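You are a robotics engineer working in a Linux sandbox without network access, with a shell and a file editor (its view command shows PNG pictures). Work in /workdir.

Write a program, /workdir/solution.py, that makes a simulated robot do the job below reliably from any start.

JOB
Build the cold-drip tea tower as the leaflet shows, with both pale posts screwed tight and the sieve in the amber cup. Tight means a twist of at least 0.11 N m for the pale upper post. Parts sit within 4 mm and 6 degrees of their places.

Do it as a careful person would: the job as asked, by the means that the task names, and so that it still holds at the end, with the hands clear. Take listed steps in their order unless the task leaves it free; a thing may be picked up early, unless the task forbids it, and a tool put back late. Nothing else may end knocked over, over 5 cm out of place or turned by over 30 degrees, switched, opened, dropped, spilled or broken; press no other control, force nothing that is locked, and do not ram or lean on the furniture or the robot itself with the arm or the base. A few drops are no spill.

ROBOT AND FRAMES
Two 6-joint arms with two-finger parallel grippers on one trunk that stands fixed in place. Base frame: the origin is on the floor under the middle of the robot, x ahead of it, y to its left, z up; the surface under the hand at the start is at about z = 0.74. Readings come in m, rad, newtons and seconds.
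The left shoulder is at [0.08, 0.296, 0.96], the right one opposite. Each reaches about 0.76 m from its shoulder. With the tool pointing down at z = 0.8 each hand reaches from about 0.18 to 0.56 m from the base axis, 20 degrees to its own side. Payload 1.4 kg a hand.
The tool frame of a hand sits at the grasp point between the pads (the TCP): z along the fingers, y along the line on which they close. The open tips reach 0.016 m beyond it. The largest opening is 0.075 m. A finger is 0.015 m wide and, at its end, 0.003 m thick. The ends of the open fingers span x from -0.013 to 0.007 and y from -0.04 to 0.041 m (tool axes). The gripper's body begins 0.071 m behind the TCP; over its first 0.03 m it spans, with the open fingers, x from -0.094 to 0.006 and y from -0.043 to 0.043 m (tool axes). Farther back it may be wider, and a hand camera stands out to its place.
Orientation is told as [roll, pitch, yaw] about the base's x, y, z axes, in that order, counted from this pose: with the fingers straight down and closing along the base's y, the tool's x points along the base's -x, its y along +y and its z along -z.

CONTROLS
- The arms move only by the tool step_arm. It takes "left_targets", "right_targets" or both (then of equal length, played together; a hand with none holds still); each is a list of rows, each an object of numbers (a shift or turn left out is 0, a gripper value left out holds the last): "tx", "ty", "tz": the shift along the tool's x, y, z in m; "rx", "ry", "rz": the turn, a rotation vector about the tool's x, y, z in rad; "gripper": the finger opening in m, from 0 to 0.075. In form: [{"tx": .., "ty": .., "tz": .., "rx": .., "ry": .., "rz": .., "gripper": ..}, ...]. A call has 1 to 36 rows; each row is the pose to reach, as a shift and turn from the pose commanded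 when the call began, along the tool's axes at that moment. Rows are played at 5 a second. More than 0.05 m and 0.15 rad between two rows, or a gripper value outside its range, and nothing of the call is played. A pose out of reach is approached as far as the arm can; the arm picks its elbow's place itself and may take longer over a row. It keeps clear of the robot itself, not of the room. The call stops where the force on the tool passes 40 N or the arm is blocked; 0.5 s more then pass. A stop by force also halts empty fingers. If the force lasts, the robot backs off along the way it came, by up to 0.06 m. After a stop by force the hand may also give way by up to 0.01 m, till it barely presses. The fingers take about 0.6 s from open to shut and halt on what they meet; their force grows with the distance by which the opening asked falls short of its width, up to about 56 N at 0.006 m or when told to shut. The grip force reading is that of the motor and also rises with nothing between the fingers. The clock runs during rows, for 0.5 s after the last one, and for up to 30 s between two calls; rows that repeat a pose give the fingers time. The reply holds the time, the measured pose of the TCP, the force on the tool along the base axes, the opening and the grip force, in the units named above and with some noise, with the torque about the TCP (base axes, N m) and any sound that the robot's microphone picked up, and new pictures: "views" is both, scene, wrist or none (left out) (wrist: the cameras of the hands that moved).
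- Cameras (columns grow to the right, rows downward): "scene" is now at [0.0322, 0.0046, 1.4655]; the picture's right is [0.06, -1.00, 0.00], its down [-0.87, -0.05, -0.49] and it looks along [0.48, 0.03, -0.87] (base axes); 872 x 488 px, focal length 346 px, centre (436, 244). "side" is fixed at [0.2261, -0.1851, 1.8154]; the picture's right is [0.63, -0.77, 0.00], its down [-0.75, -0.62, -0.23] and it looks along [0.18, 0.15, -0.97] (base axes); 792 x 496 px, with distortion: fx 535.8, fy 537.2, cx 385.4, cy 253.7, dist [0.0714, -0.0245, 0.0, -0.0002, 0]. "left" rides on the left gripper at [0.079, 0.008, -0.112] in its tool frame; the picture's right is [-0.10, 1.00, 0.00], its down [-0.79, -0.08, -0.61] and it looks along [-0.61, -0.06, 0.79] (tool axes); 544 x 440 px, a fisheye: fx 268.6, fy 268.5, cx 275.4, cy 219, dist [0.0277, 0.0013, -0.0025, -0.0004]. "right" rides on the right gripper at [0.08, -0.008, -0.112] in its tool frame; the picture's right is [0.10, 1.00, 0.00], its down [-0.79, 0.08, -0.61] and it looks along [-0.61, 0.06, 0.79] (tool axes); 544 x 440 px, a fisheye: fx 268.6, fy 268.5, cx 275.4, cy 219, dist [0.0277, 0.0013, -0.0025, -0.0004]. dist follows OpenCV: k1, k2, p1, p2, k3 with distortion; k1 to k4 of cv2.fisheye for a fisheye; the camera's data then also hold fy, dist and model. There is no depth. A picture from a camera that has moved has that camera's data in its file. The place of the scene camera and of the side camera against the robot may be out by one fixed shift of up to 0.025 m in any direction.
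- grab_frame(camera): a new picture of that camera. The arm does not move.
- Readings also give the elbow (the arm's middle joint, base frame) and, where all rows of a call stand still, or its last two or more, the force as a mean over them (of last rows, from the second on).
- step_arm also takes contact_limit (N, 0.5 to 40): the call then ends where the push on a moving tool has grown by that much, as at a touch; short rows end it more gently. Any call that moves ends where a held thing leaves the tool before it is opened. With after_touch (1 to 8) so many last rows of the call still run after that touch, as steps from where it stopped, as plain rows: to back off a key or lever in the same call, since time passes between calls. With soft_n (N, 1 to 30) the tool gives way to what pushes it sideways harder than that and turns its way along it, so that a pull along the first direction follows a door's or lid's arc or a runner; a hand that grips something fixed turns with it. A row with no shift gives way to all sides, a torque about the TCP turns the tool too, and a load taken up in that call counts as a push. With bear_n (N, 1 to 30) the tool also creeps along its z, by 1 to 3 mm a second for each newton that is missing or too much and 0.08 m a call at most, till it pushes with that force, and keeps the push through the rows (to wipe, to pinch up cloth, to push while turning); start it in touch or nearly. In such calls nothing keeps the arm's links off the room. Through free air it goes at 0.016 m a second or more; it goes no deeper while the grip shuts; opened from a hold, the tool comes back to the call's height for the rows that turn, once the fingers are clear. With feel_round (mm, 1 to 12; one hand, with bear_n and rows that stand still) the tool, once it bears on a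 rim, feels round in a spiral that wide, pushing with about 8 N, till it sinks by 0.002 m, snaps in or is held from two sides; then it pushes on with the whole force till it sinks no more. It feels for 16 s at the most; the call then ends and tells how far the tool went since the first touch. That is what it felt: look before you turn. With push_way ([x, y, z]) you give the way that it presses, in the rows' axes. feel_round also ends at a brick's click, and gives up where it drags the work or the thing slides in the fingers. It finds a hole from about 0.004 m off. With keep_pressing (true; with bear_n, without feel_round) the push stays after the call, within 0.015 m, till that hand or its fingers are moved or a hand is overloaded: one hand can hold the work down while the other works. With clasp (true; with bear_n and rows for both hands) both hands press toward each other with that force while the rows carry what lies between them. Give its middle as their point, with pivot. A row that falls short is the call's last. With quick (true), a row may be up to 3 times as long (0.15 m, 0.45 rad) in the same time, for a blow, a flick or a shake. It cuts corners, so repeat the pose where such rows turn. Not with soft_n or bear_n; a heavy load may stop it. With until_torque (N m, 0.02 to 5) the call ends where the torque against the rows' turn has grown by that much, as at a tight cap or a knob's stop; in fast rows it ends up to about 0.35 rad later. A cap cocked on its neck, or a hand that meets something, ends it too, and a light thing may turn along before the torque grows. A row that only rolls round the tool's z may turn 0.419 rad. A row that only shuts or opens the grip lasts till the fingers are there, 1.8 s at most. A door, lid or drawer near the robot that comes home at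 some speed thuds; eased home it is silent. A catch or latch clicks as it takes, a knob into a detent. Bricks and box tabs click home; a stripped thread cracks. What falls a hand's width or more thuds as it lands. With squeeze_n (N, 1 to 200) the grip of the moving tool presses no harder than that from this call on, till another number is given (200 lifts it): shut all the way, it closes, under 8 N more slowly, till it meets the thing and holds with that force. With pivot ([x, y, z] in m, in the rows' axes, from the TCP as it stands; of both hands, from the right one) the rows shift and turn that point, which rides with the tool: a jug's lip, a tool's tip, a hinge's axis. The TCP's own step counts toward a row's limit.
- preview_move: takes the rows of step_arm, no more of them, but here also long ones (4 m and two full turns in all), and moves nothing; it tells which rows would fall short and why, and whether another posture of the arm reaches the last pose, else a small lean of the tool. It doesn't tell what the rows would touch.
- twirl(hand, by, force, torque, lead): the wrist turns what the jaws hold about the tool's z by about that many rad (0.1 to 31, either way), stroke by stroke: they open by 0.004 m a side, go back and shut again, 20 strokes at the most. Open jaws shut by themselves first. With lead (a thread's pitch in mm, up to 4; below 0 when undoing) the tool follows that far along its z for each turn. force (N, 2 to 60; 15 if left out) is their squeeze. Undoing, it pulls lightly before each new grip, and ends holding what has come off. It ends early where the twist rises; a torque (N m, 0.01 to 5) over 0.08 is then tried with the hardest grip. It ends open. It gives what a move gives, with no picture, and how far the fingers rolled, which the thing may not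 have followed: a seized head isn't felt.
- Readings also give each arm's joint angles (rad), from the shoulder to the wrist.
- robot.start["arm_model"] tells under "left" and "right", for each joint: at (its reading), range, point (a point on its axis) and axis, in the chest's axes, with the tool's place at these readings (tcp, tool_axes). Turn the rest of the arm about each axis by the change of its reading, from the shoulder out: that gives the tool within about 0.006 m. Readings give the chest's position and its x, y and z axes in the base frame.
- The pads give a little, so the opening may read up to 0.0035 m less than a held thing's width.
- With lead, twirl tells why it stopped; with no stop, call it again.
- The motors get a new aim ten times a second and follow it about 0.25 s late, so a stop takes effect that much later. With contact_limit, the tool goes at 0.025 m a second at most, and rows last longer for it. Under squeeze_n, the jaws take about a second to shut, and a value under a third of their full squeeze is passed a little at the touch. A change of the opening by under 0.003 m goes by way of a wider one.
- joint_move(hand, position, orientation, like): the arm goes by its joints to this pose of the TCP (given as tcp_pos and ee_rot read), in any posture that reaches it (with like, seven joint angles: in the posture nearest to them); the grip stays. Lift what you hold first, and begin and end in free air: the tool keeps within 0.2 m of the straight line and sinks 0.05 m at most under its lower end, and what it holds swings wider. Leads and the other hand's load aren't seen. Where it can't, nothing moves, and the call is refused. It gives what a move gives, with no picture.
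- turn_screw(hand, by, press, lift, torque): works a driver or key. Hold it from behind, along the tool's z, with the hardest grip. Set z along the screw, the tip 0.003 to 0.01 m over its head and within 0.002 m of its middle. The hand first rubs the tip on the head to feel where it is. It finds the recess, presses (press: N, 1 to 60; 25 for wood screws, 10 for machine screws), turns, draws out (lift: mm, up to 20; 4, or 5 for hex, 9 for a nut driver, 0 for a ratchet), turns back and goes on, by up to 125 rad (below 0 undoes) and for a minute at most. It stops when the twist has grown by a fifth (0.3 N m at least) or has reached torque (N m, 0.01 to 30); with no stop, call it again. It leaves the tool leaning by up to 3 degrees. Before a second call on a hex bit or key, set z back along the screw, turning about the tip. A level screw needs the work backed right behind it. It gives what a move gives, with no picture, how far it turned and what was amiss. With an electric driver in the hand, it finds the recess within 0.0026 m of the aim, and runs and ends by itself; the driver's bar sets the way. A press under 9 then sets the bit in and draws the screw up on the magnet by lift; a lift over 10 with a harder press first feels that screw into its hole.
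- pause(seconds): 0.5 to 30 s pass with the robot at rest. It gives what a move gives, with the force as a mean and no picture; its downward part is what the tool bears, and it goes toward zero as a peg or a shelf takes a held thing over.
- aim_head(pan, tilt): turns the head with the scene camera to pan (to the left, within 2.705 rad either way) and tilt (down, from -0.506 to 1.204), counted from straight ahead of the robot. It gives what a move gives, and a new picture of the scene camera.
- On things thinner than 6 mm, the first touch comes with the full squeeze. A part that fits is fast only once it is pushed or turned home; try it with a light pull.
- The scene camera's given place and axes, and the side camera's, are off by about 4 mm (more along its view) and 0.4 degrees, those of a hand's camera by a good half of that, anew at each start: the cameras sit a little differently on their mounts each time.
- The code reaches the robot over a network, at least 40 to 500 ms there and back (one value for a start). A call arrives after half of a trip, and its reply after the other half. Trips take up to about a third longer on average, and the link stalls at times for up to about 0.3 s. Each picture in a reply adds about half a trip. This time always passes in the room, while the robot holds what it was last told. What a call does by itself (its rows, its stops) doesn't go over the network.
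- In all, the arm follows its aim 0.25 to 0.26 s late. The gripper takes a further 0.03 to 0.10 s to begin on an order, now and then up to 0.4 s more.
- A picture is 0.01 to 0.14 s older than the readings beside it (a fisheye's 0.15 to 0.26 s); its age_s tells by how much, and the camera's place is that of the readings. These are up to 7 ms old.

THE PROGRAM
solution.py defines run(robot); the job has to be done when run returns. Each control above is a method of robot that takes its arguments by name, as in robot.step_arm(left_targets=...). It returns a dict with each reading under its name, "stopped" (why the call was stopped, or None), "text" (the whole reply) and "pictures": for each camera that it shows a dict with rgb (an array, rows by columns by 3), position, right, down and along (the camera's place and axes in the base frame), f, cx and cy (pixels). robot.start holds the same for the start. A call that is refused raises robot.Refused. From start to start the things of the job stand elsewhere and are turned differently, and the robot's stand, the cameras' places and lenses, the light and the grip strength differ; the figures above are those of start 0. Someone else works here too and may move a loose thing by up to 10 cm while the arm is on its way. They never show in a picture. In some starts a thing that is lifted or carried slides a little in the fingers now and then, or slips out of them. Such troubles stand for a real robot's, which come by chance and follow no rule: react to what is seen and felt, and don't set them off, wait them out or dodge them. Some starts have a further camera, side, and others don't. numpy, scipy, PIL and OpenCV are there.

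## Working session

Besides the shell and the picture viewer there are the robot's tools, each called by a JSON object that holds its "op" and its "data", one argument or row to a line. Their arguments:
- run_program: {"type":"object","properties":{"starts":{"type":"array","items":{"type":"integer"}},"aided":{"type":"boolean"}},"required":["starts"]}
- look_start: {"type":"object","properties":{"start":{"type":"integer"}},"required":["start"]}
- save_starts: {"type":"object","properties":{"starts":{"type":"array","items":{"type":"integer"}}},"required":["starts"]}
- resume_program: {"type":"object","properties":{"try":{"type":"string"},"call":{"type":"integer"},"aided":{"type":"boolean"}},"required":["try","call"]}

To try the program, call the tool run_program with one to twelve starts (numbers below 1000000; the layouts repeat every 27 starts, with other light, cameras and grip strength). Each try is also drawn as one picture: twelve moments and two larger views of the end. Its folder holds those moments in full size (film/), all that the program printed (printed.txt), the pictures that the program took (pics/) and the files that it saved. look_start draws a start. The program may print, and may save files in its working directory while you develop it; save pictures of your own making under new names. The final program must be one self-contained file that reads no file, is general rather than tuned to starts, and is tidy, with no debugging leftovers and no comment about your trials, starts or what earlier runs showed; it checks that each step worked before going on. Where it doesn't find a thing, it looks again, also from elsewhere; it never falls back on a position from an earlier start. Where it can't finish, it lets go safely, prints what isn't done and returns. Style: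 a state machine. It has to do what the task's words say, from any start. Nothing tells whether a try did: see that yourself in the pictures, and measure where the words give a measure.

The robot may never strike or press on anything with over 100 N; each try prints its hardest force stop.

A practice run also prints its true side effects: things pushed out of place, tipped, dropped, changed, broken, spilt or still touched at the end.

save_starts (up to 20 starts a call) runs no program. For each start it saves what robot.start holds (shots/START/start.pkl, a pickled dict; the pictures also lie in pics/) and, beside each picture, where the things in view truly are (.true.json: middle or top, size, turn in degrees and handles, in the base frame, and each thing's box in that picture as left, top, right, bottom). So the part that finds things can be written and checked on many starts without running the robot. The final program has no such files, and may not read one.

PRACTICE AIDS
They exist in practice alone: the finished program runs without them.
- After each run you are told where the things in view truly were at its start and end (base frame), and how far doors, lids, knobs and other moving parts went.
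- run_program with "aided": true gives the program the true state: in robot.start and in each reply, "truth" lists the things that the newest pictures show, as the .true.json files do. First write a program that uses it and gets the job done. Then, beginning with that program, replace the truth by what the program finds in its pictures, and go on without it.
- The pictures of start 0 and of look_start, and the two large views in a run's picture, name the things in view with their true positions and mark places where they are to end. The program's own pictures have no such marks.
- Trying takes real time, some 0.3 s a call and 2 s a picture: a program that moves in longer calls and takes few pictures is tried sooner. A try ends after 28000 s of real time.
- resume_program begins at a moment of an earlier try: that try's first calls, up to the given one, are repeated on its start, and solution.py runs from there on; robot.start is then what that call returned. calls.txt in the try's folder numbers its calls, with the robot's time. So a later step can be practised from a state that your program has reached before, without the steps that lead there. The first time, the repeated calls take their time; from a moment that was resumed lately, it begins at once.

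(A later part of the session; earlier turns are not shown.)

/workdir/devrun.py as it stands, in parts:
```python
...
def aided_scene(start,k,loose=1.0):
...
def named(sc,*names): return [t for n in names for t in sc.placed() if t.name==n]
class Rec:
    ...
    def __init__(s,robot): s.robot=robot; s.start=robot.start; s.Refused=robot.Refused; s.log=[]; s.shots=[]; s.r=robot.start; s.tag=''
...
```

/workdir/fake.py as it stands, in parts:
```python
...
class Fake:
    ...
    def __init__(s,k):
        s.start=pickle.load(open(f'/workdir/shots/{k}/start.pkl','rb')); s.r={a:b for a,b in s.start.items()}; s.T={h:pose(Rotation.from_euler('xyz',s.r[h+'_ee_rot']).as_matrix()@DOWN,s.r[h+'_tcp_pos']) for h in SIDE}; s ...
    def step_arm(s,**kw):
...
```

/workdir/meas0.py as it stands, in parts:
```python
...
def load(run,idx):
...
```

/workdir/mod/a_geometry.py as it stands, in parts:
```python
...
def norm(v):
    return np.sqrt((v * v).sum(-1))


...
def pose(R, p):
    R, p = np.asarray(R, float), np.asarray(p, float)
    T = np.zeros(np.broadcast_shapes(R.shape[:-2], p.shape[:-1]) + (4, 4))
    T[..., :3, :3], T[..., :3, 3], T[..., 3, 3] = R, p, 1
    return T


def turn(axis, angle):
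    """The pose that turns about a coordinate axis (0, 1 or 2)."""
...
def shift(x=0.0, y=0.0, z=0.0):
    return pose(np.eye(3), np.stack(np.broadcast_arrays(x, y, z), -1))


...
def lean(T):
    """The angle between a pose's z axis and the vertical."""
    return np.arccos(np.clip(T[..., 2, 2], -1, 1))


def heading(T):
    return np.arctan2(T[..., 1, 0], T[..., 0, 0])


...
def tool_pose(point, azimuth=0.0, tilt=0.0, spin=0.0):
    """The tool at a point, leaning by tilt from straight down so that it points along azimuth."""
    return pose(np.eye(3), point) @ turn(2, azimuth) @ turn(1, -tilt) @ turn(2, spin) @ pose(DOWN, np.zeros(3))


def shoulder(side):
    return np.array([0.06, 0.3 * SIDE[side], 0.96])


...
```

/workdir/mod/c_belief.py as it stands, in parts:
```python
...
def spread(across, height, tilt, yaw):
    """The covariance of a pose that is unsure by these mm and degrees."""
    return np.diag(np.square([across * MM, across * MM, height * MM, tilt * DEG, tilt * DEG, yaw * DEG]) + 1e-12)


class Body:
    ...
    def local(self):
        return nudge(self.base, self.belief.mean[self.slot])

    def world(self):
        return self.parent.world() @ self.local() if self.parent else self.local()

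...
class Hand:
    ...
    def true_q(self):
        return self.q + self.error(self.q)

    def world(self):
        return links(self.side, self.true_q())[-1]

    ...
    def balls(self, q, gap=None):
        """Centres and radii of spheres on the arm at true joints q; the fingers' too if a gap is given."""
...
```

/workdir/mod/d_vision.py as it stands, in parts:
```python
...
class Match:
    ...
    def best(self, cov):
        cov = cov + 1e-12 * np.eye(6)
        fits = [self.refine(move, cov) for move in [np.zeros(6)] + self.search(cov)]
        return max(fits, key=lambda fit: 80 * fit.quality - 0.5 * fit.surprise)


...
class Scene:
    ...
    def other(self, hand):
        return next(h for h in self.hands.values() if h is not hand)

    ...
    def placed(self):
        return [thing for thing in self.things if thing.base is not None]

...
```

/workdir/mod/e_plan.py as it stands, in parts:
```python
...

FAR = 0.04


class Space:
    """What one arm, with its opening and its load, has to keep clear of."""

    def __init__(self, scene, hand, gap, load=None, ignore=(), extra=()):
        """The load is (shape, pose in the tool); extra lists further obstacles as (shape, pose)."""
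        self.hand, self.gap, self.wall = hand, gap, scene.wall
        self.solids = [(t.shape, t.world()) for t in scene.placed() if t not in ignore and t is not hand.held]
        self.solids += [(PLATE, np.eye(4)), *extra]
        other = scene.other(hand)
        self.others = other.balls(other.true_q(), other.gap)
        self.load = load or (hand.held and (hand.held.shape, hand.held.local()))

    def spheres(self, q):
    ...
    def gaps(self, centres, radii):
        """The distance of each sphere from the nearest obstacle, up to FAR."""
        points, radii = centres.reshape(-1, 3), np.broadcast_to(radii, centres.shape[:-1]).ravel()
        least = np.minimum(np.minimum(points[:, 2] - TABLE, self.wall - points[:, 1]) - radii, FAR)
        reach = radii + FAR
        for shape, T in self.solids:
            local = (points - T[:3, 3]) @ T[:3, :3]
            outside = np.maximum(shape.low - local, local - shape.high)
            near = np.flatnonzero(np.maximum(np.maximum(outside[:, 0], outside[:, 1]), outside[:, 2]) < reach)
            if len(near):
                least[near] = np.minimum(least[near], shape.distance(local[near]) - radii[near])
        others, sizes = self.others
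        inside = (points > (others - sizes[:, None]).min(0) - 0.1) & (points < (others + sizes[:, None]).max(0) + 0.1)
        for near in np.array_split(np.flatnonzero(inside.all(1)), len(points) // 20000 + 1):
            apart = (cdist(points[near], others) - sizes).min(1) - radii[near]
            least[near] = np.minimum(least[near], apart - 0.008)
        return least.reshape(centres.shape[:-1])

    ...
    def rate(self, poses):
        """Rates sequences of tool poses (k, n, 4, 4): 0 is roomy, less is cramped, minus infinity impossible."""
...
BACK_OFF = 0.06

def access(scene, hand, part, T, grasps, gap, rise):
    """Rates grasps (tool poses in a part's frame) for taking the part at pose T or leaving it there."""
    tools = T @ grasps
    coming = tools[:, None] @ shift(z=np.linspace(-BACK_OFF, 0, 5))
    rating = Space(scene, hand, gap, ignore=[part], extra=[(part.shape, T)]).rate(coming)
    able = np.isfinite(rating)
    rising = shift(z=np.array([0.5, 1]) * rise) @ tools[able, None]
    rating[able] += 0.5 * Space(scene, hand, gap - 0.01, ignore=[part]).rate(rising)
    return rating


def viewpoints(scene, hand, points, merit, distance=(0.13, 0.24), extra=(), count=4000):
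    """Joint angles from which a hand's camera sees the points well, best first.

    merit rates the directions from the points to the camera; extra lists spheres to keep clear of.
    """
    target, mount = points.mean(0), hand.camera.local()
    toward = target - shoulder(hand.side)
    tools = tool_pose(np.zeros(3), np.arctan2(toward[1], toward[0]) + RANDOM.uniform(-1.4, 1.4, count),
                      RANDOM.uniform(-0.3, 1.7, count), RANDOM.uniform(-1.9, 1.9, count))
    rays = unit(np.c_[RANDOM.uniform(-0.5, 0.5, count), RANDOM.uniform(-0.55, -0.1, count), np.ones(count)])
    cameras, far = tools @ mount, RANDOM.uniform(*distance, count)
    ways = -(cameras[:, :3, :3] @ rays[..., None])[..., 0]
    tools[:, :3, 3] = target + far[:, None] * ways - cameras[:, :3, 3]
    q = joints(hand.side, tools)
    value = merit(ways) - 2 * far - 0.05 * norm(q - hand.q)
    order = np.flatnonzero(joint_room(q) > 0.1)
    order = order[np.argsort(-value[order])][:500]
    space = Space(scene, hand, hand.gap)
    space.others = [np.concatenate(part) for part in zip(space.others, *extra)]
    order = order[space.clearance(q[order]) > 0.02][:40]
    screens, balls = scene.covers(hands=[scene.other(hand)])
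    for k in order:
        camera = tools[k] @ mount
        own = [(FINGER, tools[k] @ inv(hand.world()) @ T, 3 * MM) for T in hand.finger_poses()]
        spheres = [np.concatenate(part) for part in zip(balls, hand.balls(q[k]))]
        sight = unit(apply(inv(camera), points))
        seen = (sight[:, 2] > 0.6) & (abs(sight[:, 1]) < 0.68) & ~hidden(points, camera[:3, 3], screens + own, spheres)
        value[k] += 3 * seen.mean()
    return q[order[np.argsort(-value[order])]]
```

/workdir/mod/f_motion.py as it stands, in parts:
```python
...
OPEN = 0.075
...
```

```bash
cd /workdir; export OMP_NUM_THREADS=1; python3 - <<'E'
s=open('mod/e_plan.py').read()
s=s.replace('''    def __init__(self, scene, hand, gap, load=None, ignore=(), extra=()):
        """The load is (shape, pose in the tool); extra lists further obstacles as (shape, pose)."""''','''    def __init__(self, scene, hand, gap, ignore=(), extra=(), alone=False):
        """extra lists further obstacles as (shape, pose); alone leaves out the other arm."""''')
s=s.replace('''        self.others = other.balls(other.true_q(), other.gap)
        self.load = load or (hand.held and (hand.held.shape, hand.held.local()))
''','''        self.others = None if alone else other.balls(other.true_q(), other.gap)
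        self.load = hand.held and (hand.held.shape, hand.held.local())
''')
s=s.replace('''        others, sizes = self.others
        inside = (points > (others - sizes[:, None]).min(0) - 0.1) & (points < (others + sizes[:, None]).max(0) + 0.1)
        for near in np.array_split(np.flatnonzero(inside.all(1)), len(points) // 20000 + 1):
            apart = (cdist(points[near], others) - sizes).min(1) - radii[near]
            least[near] = np.minimum(least[near], apart - 0.008)
''','''        if self.others:
            others, sizes = self.others
            inside = ((points > others.min(0) - 0.14) & (points < others.max(0) + 0.14)).all(1)
            for near in np.array_split(np.flatnonzero(inside), len(points) // 20000 + 1):
                apart = (cdist(points[near], others) - sizes).min(1) - radii[near]
                least[near] = np.minimum(least[near], apart - 0.008)
''')
a=s.index('def access('); b=s.index('def viewpoints(')
s=s[:a]+'''def opening(shape):
    return min(shape.width + 0.018, OPEN)


def access(scene, hand, part, T, rise, wanted):
    """Rates a part's wanted grasps (by manner and way) for taking it at pose T or leaving it there."""
    tools, gap = T @ part.shape.grasps[wanted], opening(part.shape)
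    coming = tools[:, None] @ shift(z=np.linspace(-BACK_OFF, 0, 5))
    rating = Space(scene, hand, gap, [part], [(part.shape, T)], alone=True).rate(coming)
    able = np.isfinite(rating)
    rising = shift(z=np.array([0.5, 1]) * rise) @ tools[able, None]
    rating[able] += 0.5 * Space(scene, hand, part.shape.width, [part], alone=True).rate(rising)
    table = np.full(wanted.shape, -np.inf)
    table[wanted] = rating
    return table


Transfer = collections.namedtuple("Transfer", "rating hand grasp goal")


def transfer(scene, hand, part, take, goal, rise):
    """The best way to leave a part at a goal, given how its grasps rate for taking it."""
    shape = part.shape
    leave = access(scene, hand, part, goal, rise, np.isfinite(take).any(1, keepdims=True) & np.ones(WAYS, bool))
    both = np.array([take + np.roll(leave, -k, 1) for k in range(0, WAYS, WAYS // shape.fold)])
    k, manner, way = np.unravel_index(both.argmax(), both.shape)
    return Transfer(both.max(), hand, shape.grasps[manner, way], goal @ turn(2, 2 * np.pi * k / shape.fold))


'''+s[b:]
s=s.replace("FAR = 0.04\n","FAR, OPEN = 0.04, 0.075\n")
open('mod/e_plan.py','w').write(s)
E
cat > an6.py <<'E'
from devrun import *
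def goal_of(step,built):
    P=[built[n].world() for n in step.on]; T=P[0]@shift(step.x*MM,0,step.z*MM)
    if len(P)==2: T=pose(built['plinth'].world()[:3,:3],(T[:3,3]+(P[1]@shift(z=step.z*MM))[:3,3])/2)
    return T
for k in range(27):
    sc=aided_scene(pickle.load(open(f'shots/{k}/start.pkl','rb')),k); built={'plinth':named(sc,'plinth')[0]}; out=[]; t0=time.time()
    for st in STEPS:
        G=goal_of(st,built); best=[]
        for part in [t for t in sc.placed() if t.shape is st.shape and t not in built.values()]:
            for hand in sc.hands.values():
                take=access(sc,hand,part,part.world(),.03,np.ones((len(st.shape.grasps),1),bool)&st.shape.ways)
                best.append((transfer(sc,hand,part,take,G,st.entry*MM+.02),part,take.max()))
        b,part,_=max(best,key=lambda x:x[0].rating); tk=max(x[2] for x in best)
        out.append(f"{b.hand.side[0]}{lean(b.grasp@pose(DOWN,[0,0,0]))/DEG:3.0f}/{-b.rating:3.1f}" if np.isfinite(b.rating) else (' REGR   ' if np.isfinite(tk) else ' NOPICK ')); part.put(G,spread(0,0,0,0)); built[st.name]=part
    print('%2d'%k,built['plinth'].world()[:2,3],'%4.0f'%(heading(built['plinth'].world())/DEG),' '.join(out),'%.0fs'%(time.time()-t0))
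E
python3 an6.py
```

```text
 0 [0.56 0.06]  113 r 45/0.5 l 60/0.4 l 60/0.4  REGR    l 45/0.4 l 60/0.5 l 30/1.5 r 45/0.8  NOPICK  r 90/0.4 l 45/0.8 1s
 1 [0.56 0.11]   23 l 45/0.4 l 60/0.4 l 60/0.4  REGR    l 45/0.5 l 45/0.4  REGR    l 60/1.4  REGR    r 60/1.1 l 45/0.7 1s
 2 [0.45 0.1 ]   -6 r 45/0.4 l 60/0.4 l 45/0.4 l  0/1.3 l 45/0.4 l 45/0.4  REGR    r 45/0.9  REGR    l 45/0.5 l 30/0.7 2s
 3 [0.32 0.03]    3 r 15/0.4 l 45/0.4 l 45/0.4 l  0/0.7 l 45/0.4 l 45/0.4 r 15/0.7 r 45/0.4  NOPICK  r 45/0.4 l 45/0.7 2s
 4 [0.37 0.03]    0 r 45/0.4 l 45/0.4 l 45/0.4 l  0/1.0 l 45/0.4 l 45/0.4 r 15/0.7 r 45/0.4  NOPICK  r 45/0.4 r 30/0.7 2s
 5 [0.39 0.07]  -24 r 45/0.4 l 60/0.4 l 45/0.4 l  0/1.0 l 45/0.4 l 45/0.4 r 30/1.2 r 45/0.5  NOPICK  l 45/0.4 r 45/0.6 2s
 6 [0.45 0.02]  -91 l 30/0.4 l 60/0.4 l 45/0.4 l  0/1.4 l 45/0.4 l 45/0.4 l 15/1.0 l 45/0.4  NOPICK  r 45/0.5 r 45/0.7 2s
 7 [0.28 0.17]   85 l 30/0.4 l 15/0.5 l 15/0.5 l  0/0.7 l 45/0.4 l 30/0.4 l 15/0.9 l 30/0.4  NOPICK  r 75/0.4 l 45/0.9 2s
 8 [0.55 0.01]   98 l 45/0.4 l 60/0.4 l 60/0.4  REGR    l 45/0.4 l 60/0.6 r 60/1.1 r 45/0.5  REGR    r 60/0.5 l 45/1.0 1s
 9 [ 0.45 -0.  ]   47 r 45/0.4 l 60/0.4 l 60/0.4  REGR    l 45/0.4 l 45/0.4 r 30/1.1 r 45/0.7  NOPICK  r 45/0.5 r 45/0.6 1s
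10 [ 0.55 -0.02]  107 r 45/0.4 l 60/0.4 l 60/0.4  REGR    l 45/0.4 r 60/0.5 r 60/1.1 r 45/0.5  REGR    r 45/0.8 r 45/1.0 1s
11 [ 0.47 -0.02]  -83 r 30/0.4 l 60/0.4 l 60/0.4  NOPICK  l 45/0.4 l 45/0.4 r 30/1.2 r 45/0.4  NOPICK  r 45/0.5 r 45/0.8 1s
12 [0.47 0.09] -152 r 45/0.4 l 60/0.4 l 45/0.4 l  0/1.1 l 45/0.4 l 45/0.4 r 30/1.6 r 45/0.9  REGR    r 60/0.6 l 45/0.6 1s
13 [0.49 0.19]  -13 l 45/0.4 l 45/0.4 l 45/0.4  REGR    l 45/0.4 l 45/0.4 l 15/0.7 l 15/0.6  NOPICK  l 45/0.4 l 45/0.6 2s
14 [0.35 0.12]    2 l 15/0.4 l 45/0.4 l 45/0.4 l  0/0.8 l 45/0.4 l 45/0.4 l 45/1.2 r 45/0.4  NOPICK  r 90/0.4 r 45/0.7 2s
15 [ 0.43 -0.04]  -67 r 30/0.4 l 60/0.4 l 45/0.4  REGR    l 45/0.4 l 45/0.4 r 15/0.9 r 45/0.4  REGR    r 60/0.8 r 45/0.7 2s
16 [0.36 0.02]  -59 r 30/0.4 l 45/0.4 l 45/0.4 l  0/1.2 l 45/0.4 l 45/0.4 r 15/0.8 r 45/0.9  REGR    r 45/0.4 r 30/0.7 2s
17 [ 0.44 -0.01]  -83 r 45/0.7 l 60/0.4 l 45/0.4  REGR    l 45/0.4 l 45/0.4 r 15/1.0 r 45/0.5  REGR    r 45/0.5 r 45/0.7 2s
18 [ 0.39 -0.06]  168 r 45/0.4 l 60/0.4 l 60/0.4 l  0/1.8 l 45/0.4 l 45/0.4 l 60/1.9 r 45/0.5  REGR    r 45/0.4  NOPICK  1s
19 [0.56 0.17]  -66 l 45/0.4 l 60/0.4 l 60/0.3  REGR    l 45/0.4 l 45/0.4 l 60/1.0 l 60/1.7  REGR    l 45/0.5 l 45/1.0 1s
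20 [0.58 0.01]   79 l 45/0.4 l 60/0.4 l 60/0.4  REGR    l 45/0.5 l 60/0.6 r 60/1.1 r 45/0.9  REGR    l 60/0.8  REGR    1s
21 [0.41 0.07]  100 l 30/0.4 l 45/0.4 l 45/0.4 l  0/0.9 l 30/0.4 l 45/0.4  REGR    l 45/0.4  NOPICK  r 45/0.5 l 45/1.6 2s
22 [0.41 0.03]  174 r 45/1.0 l 45/0.4 l 45/0.4 l  0/1.0 l 45/0.4 l 45/0.4 r 15/1.0 r 45/0.5  NOPICK  r 45/0.5 r 45/0.8 1s
23 [0.43 0.02]  -49 r 45/0.4 l 45/0.4 l 45/0.4  REGR    l 45/0.4 l 45/0.4  REGR    r 45/0.4  REGR    r 45/0.5 r 45/0.6 1s
24 [0.44 0.07]  -49 l 45/0.4 l 60/0.4 l 45/0.4 l  0/1.7 l 45/0.4 l 45/0.4 r 60/1.1 r 45/0.4  REGR    r 90/0.8 l 30/0.7 2s
25 [0.49 0.15]  -18 l 45/0.4 l 45/0.4 l 45/0.4  REGR    l 45/0.4 l 45/0.4 r 60/1.9 l 30/0.5  REGR    l 45/0.4 l 45/0.7 2s
26 [0.26 0.05] -180 l 30/0.6 l 15/0.5 l 30/0.4 l  0/0.7 l 45/0.4 l 45/0.4 r 30/1.2 r 45/0.4 l  0/1.7 r 45/0.4 r 30/0.6 2s
```

```bash
cd /workdir; export OMP_NUM_THREADS=1; python3 - <<'E'
s=open('mod/b_parts.py').read()
a=s.index('def gripped('); b=s.index('def make_plinth')
s=s[:a]+'''def grips(width, heights, depths=(0,), x=0, azimuths=(0,), tilts=range(0, 136, 15)):
    """Manners of gripping across an upright axis at x: the tool's pose and the width between the pads.

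    The axis crosses the pads at the given height, and by the given depth beyond the grasp point.
    """
    return [(tool_pose((x * MM, 0, z * MM), azimuth * DEG, tilt * DEG, spin) @ shift(-depth * MM / 3, 0, -depth * MM),
             width * MM)
            for z, depth, azimuth, tilt, spin in itertools.product(heights, depths, azimuths, tilts, (0, np.pi))
            if tilt or not spin]


def part(shape, name, manners, flats=WAYS, fold=WAYS, squeeze=25):
    """Makes a shape a part: it can be gripped from so many ways round, and fits its place in fold ways."""
    rounds = turn(2, np.arange(WAYS) * 2 * np.pi / WAYS)
    shape.grasps, shape.widths = np.array([rounds @ T for T, _ in manners]), np.array([w for _, w in manners])
    shape.name, shape.fold, shape.squeeze = name, fold, squeeze
    shape.ways = np.arange(WAYS) % (WAYS // flats) == 0
    return shape


'''+s[b:]
s=s.replace('gripped(shape, "beaker", 54, (32, 44))','part(shape, "beaker", grips(54, (32, 44)))')
s=s.replace('gripped(shape, "amber cup", 53, (38, 46))','part(shape, "amber cup", grips(53, (38, 47), (0, 6)))')
s=s.replace('gripped(shape, "blue flask", 57.5, (42, 54))','part(shape, "blue flask", grips(57.5, (42, 54)))')
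s=s.replace('gripped(shape, "lid", 18.5, (22,), (5, 8))','part(shape, "lid", grips(18.5, (21, 23), (5, 8)))')
s=s.replace('gripped(shape, "sieve", 14, (43,), (3, 7))','part(shape, "sieve", grips(14, (43,), (3, 7)))')
s=s.replace('gripped(shape, "dark post", 21, (60, 80), fold=4, ways=range(0, WAYS, 3), squeeze=40)','part(shape, "dark post", grips(21, (60, 80)), 8, 4, 40)')
s=s.replace('gripped(shape, "pale post", 21, (42, 60), ways=range(0, WAYS, 3), squeeze=40)','part(shape, "pale post", grips(21, (42, 60)), 8, WAYS, 40)')
a=s.index('    return gripped(shape, "yoke"'); b=s.index('def make_board')
s=s[:a]+'''    tilts = (0, 15, 30, 38, 45)
    manners = grips(59.5, (8, 9.5), (9,), 0, range(-50, 51, 10), tilts)
    manners += [m for x in (-SPAN, SPAN) for m in grips(28.7, (8, 9.5), (9,), x, range(-30, 31, 10), tilts)]
    return part(shape, "yoke", manners, 2, 2, 50)


'''+s[b:]
open('mod/b_parts.py','w').write(s)
s=open('mod/e_plan.py').read()
a=s.index('def opening('); b=s.index('def viewpoints(')
s=s[:a]+'''def opening(width):
    return min(width + 0.018, OPEN)


def access(scene, hand, part, T, rise, wanted):
    """Rates a part's wanted grasps (by manner and way) for taking it at pose T or leaving it there."""
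    shape, table = part.shape, np.full(wanted.shape, -np.inf)
    for width in np.unique(shape.widths):
        chosen = wanted & (shape.widths == width)[:, None]
        tools = T @ shape.grasps[chosen]
        coming = tools[:, None] @ shift(z=np.linspace(-BACK_OFF, 0, 5))
        rating = Space(scene, hand, opening(width), [part], [(shape, T)], alone=True).rate(coming)
        able = np.isfinite(rating)
        rising = shift(z=np.array([0.5, 1]) * rise) @ tools[able, None]
        rating[able] += 0.5 * Space(scene, hand, width, [part], alone=True).rate(rising)
        table[chosen] = rating
    return table


def take_ratings(scene, hand, part, T, rise):
    """Rates all grasps for taking a part; those near its axis and from above are better."""
    shape = part.shape
    table = access(scene, hand, part, T, rise, np.ones((len(shape.grasps), 1), bool) & shape.ways)
    return table - 8 * norm(shape.grasps[..., :2, 3]) - 0.3 * (1 + shape.grasps[..., 2, 2])


Transfer = collections.namedtuple("Transfer", "rating hand part grasp width goal")


def transfer(scene, hand, part, take, goal, rise):
    """The best way to leave a part at a goal, given how its grasps rate for taking it."""
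    shape, turns = part.shape, range(0, WAYS, WAYS // part.shape.fold)
    leave = access(scene, hand, part, goal, rise, np.any([np.roll(np.isfinite(take), k, 1) for k in turns], 0))
    both = np.array([take + np.roll(leave, -k, 1) for k in turns])
    k, manner, way = np.unravel_index(both.argmax(), both.shape)
    return Transfer(both.max(), hand, part, shape.grasps[manner, way], shape.widths[manner],
                    goal @ turn(2, 2 * np.pi * k / shape.fold))


'''+s[b:]
open('mod/e_plan.py','w').write(s)
s=open('an6.py').read()
s=s.replace("access(sc,hand,part,part.world(),.03,np.ones((len(st.shape.grasps),1),bool)&st.shape.ways)","take_ratings(sc,hand,part,part.world(),.03)")
s=s.replace("; part.put(G",";\n        if not np.isfinite(tk): print('   nopick',part.name,part.world()[:2,3],heading(part.world())/DEG,[norm(part.world()[:2,3]-shoulder(h)[:2]).round(3) for h in SIDE])\n        part.put(G")
open('an6.py','w').write(s)
E
python3 an6.py
```

```text
   nopick yoke [0.7  0.31] 91.0 [np.float64(0.641), np.float64(0.883)]
 0 [0.56 0.06]  113 r 45/0.6 l 45/0.5 l 60/0.5 l 38/0.7 l 45/0.5 l 45/0.7 l 45/1.0 r 45/0.9  NOPICK  r 90/0.7 l 45/0.7 2s
 1 [0.56 0.11]   23 l 30/0.5 l 45/0.5 l 45/0.5 l 38/0.5 l 45/0.5 l 45/0.5 l 60/1.7 l 60/1.4 l 38/0.8 r 60/1.2 l 45/0.6 3s
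 2 [0.45 0.1 ]   -6 l 30/0.5 l 45/0.5 l 45/0.5 l 30/0.4 l 45/0.5 l 30/0.4 r 60/1.5 r 45/0.9 l 30/0.5 l 45/0.6 l 45/0.5 3s
 3 [0.32 0.03]    3 r 15/0.4 l 45/0.5 l 30/0.5 l 15/0.4 l 30/0.4 l 30/0.4 r 15/0.5 r 45/0.5 l 30/0.5 r 30/0.5 l 45/0.5 3s
 4 [0.37 0.03]    0 r 15/0.4 l 45/0.5 l 30/0.5 l 15/0.4 l 45/0.5 l 30/0.4 r 15/0.5 r 45/0.5 l 30/0.7 r 45/0.5 r 30/0.6 3s
 5 [0.39 0.07]  -24 r 45/0.5 l 45/0.5 l 30/0.5 l 30/0.4 l 45/0.5 l 30/0.4 r 30/1.1 r 45/0.5 l 30/0.5 l 30/0.5 r 45/0.5 3s
 6 [0.45 0.02]  -91 l 30/0.4 l 45/0.5 l 45/0.5 l 30/0.4 l 45/0.5 l 30/0.5 l 15/0.9 l 45/0.5 l 38/0.8 r 45/0.6 r 45/0.5 3s
 7 [0.28 0.17]   85 l 15/0.4 l  0/0.5 l 15/0.5 l 15/0.4 l 15/0.4 l 15/0.4 l 15/0.6 l 30/0.5 l 38/0.8 r 60/0.6 l 45/0.7 3s
 8 [0.55 0.01]   98 l 45/0.5 l 45/0.5 l 60/0.5 l 38/0.6 l 45/0.5 l 60/0.7 r 60/0.9 r 45/0.6 l 45/0.8 r 60/0.7 l 45/0.9 3s
 9 [ 0.45 -0.  ]   47 r 30/0.5 l 45/0.5 l 45/0.5 l 30/0.5 l 45/0.5 l 45/0.5 r 45/0.7 r 45/0.7 l 38/0.7 r 45/0.6 r 45/0.5 2s
10 [ 0.55 -0.02]  107 r 45/0.5 l 45/0.5 l 60/0.6 l 38/0.6 l 45/0.5 r 60/0.6 r 60/0.8 r 45/0.5 l 45/1.3 r 45/0.9 r 45/0.9 2s
11 [ 0.47 -0.02]  -83 r 30/0.5 l 45/0.5 l 45/0.5 r 38/1.0 l 45/0.5 l 45/0.5 r 30/1.0 r 45/0.5  REGR    r 45/0.5 r 45/0.6 2s
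12 [0.47 0.09] -152 r 45/0.5 l 45/0.5 l 45/0.5 l 30/0.4 l 30/0.4 l 45/0.5 r 30/1.5 r 45/0.9 l 38/1.3 r 45/0.7 l 45/0.5 2s
   nopick yoke [0.54 0.68] -179.0 [np.float64(0.61), np.float64(1.092)]
13 [0.49 0.19]  -13 l 45/0.5 l 45/0.5 l 45/0.5 l 30/0.5 l 45/0.5 l 30/0.4 l 15/0.5 l 30/0.6  NOPICK  l 30/0.5 l 45/0.5 2s
14 [0.35 0.12]    2 l 15/0.4 l 30/0.5 l 30/0.5 l 15/0.4 l 30/0.4 l 30/0.4 l 45/1.1 r 45/0.5 l 38/1.0 r 60/0.7 r 45/0.6 2s
15 [ 0.43 -0.04]  -67 r 15/0.4 l 45/0.5 l 45/0.5 l 30/0.5 l 45/0.5 l 30/0.5 r 15/0.8 r 30/0.5  REGR    r 60/1.0 r 45/0.5 2s
16 [0.36 0.02]  -59 r 15/0.4 l 30/0.5 l 30/0.5 l 30/0.4 l 30/0.5 l 30/0.4 r 15/0.6 r 45/1.0 l 30/0.6 r 30/0.5 r 30/0.5 3s
17 [ 0.44 -0.01]  -83 r 30/0.7 l 45/0.5 l 45/0.5 l 30/0.4 l 45/0.5 l 30/0.5 r 15/0.9 r 30/0.5 r 30/0.5 r 45/0.5 r 45/0.5 3s
   nopick lid [ 0.64 -0.3 ] -44.0 [np.float64(0.835), np.float64(0.578)]
18 [ 0.39 -0.06]  168 r 45/0.5 l 45/0.5 l 45/0.5 l 38/0.5 l 45/0.5 l 45/0.5 l 60/1.4 r 45/0.5 l 38/0.9 r 30/0.5  NOPICK  2s
19 [0.56 0.17]  -66 l 30/0.5 l 45/0.5 l 60/0.5 l 38/0.5 l 45/0.5 l 45/0.5 l 60/0.8 l 60/1.6 l 38/0.6 l 45/0.6 l 45/0.8 2s
20 [0.58 0.01]   79 l 45/0.5 l 45/0.5 l 60/0.5 l 45/0.7 l 45/0.5 l 60/0.7 r 60/0.9 r 45/1.0 l 45/2.0 l 60/0.9  REGR    2s
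21 [0.41 0.07]  100 l 30/0.4 l 30/0.5 l 45/0.5 l 30/0.5 l 30/0.4 l 30/0.5 l 45/2.0 l 45/0.5 l 38/0.8 r 45/0.6 l 45/1.6 3s
22 [0.41 0.03]  174 r 45/1.1 l 45/0.5 l 45/0.5 l 30/0.4 l 30/0.4 l 45/0.5 r 60/0.8 r 45/0.5 l 38/0.6 r 45/0.5 r 45/0.6 2s
23 [0.43 0.02]  -49 r 30/0.5 l 45/0.5 l 45/0.5 l 30/0.4 l 45/0.5 l 30/0.5  REGR    r 30/0.5 l 38/0.5 r 45/0.6 r 45/0.5 2s
24 [0.44 0.07]  -49 l 30/0.4 l 45/0.5 l 30/0.5 l 30/0.4 l 45/0.5 l 30/0.4 r 60/0.8 r 45/0.5 l 30/0.7 r 90/1.1 l 30/0.5 3s
25 [0.49 0.15]  -18 l 30/0.4 l 45/0.5 l 45/0.5 l 30/0.4 l 45/0.5 l 30/0.4 r 60/1.4 l 30/0.5 l 30/0.6 l 45/0.5 l 45/0.5 3s
26 [0.26 0.05] -180 l 30/0.7 l 15/0.5 l 30/0.5 l 15/0.4 l 15/0.4 l 30/0.4 r 30/1.0 r 30/0.5 l 15/0.7 r 30/0.5 r 30/0.5 3s
```

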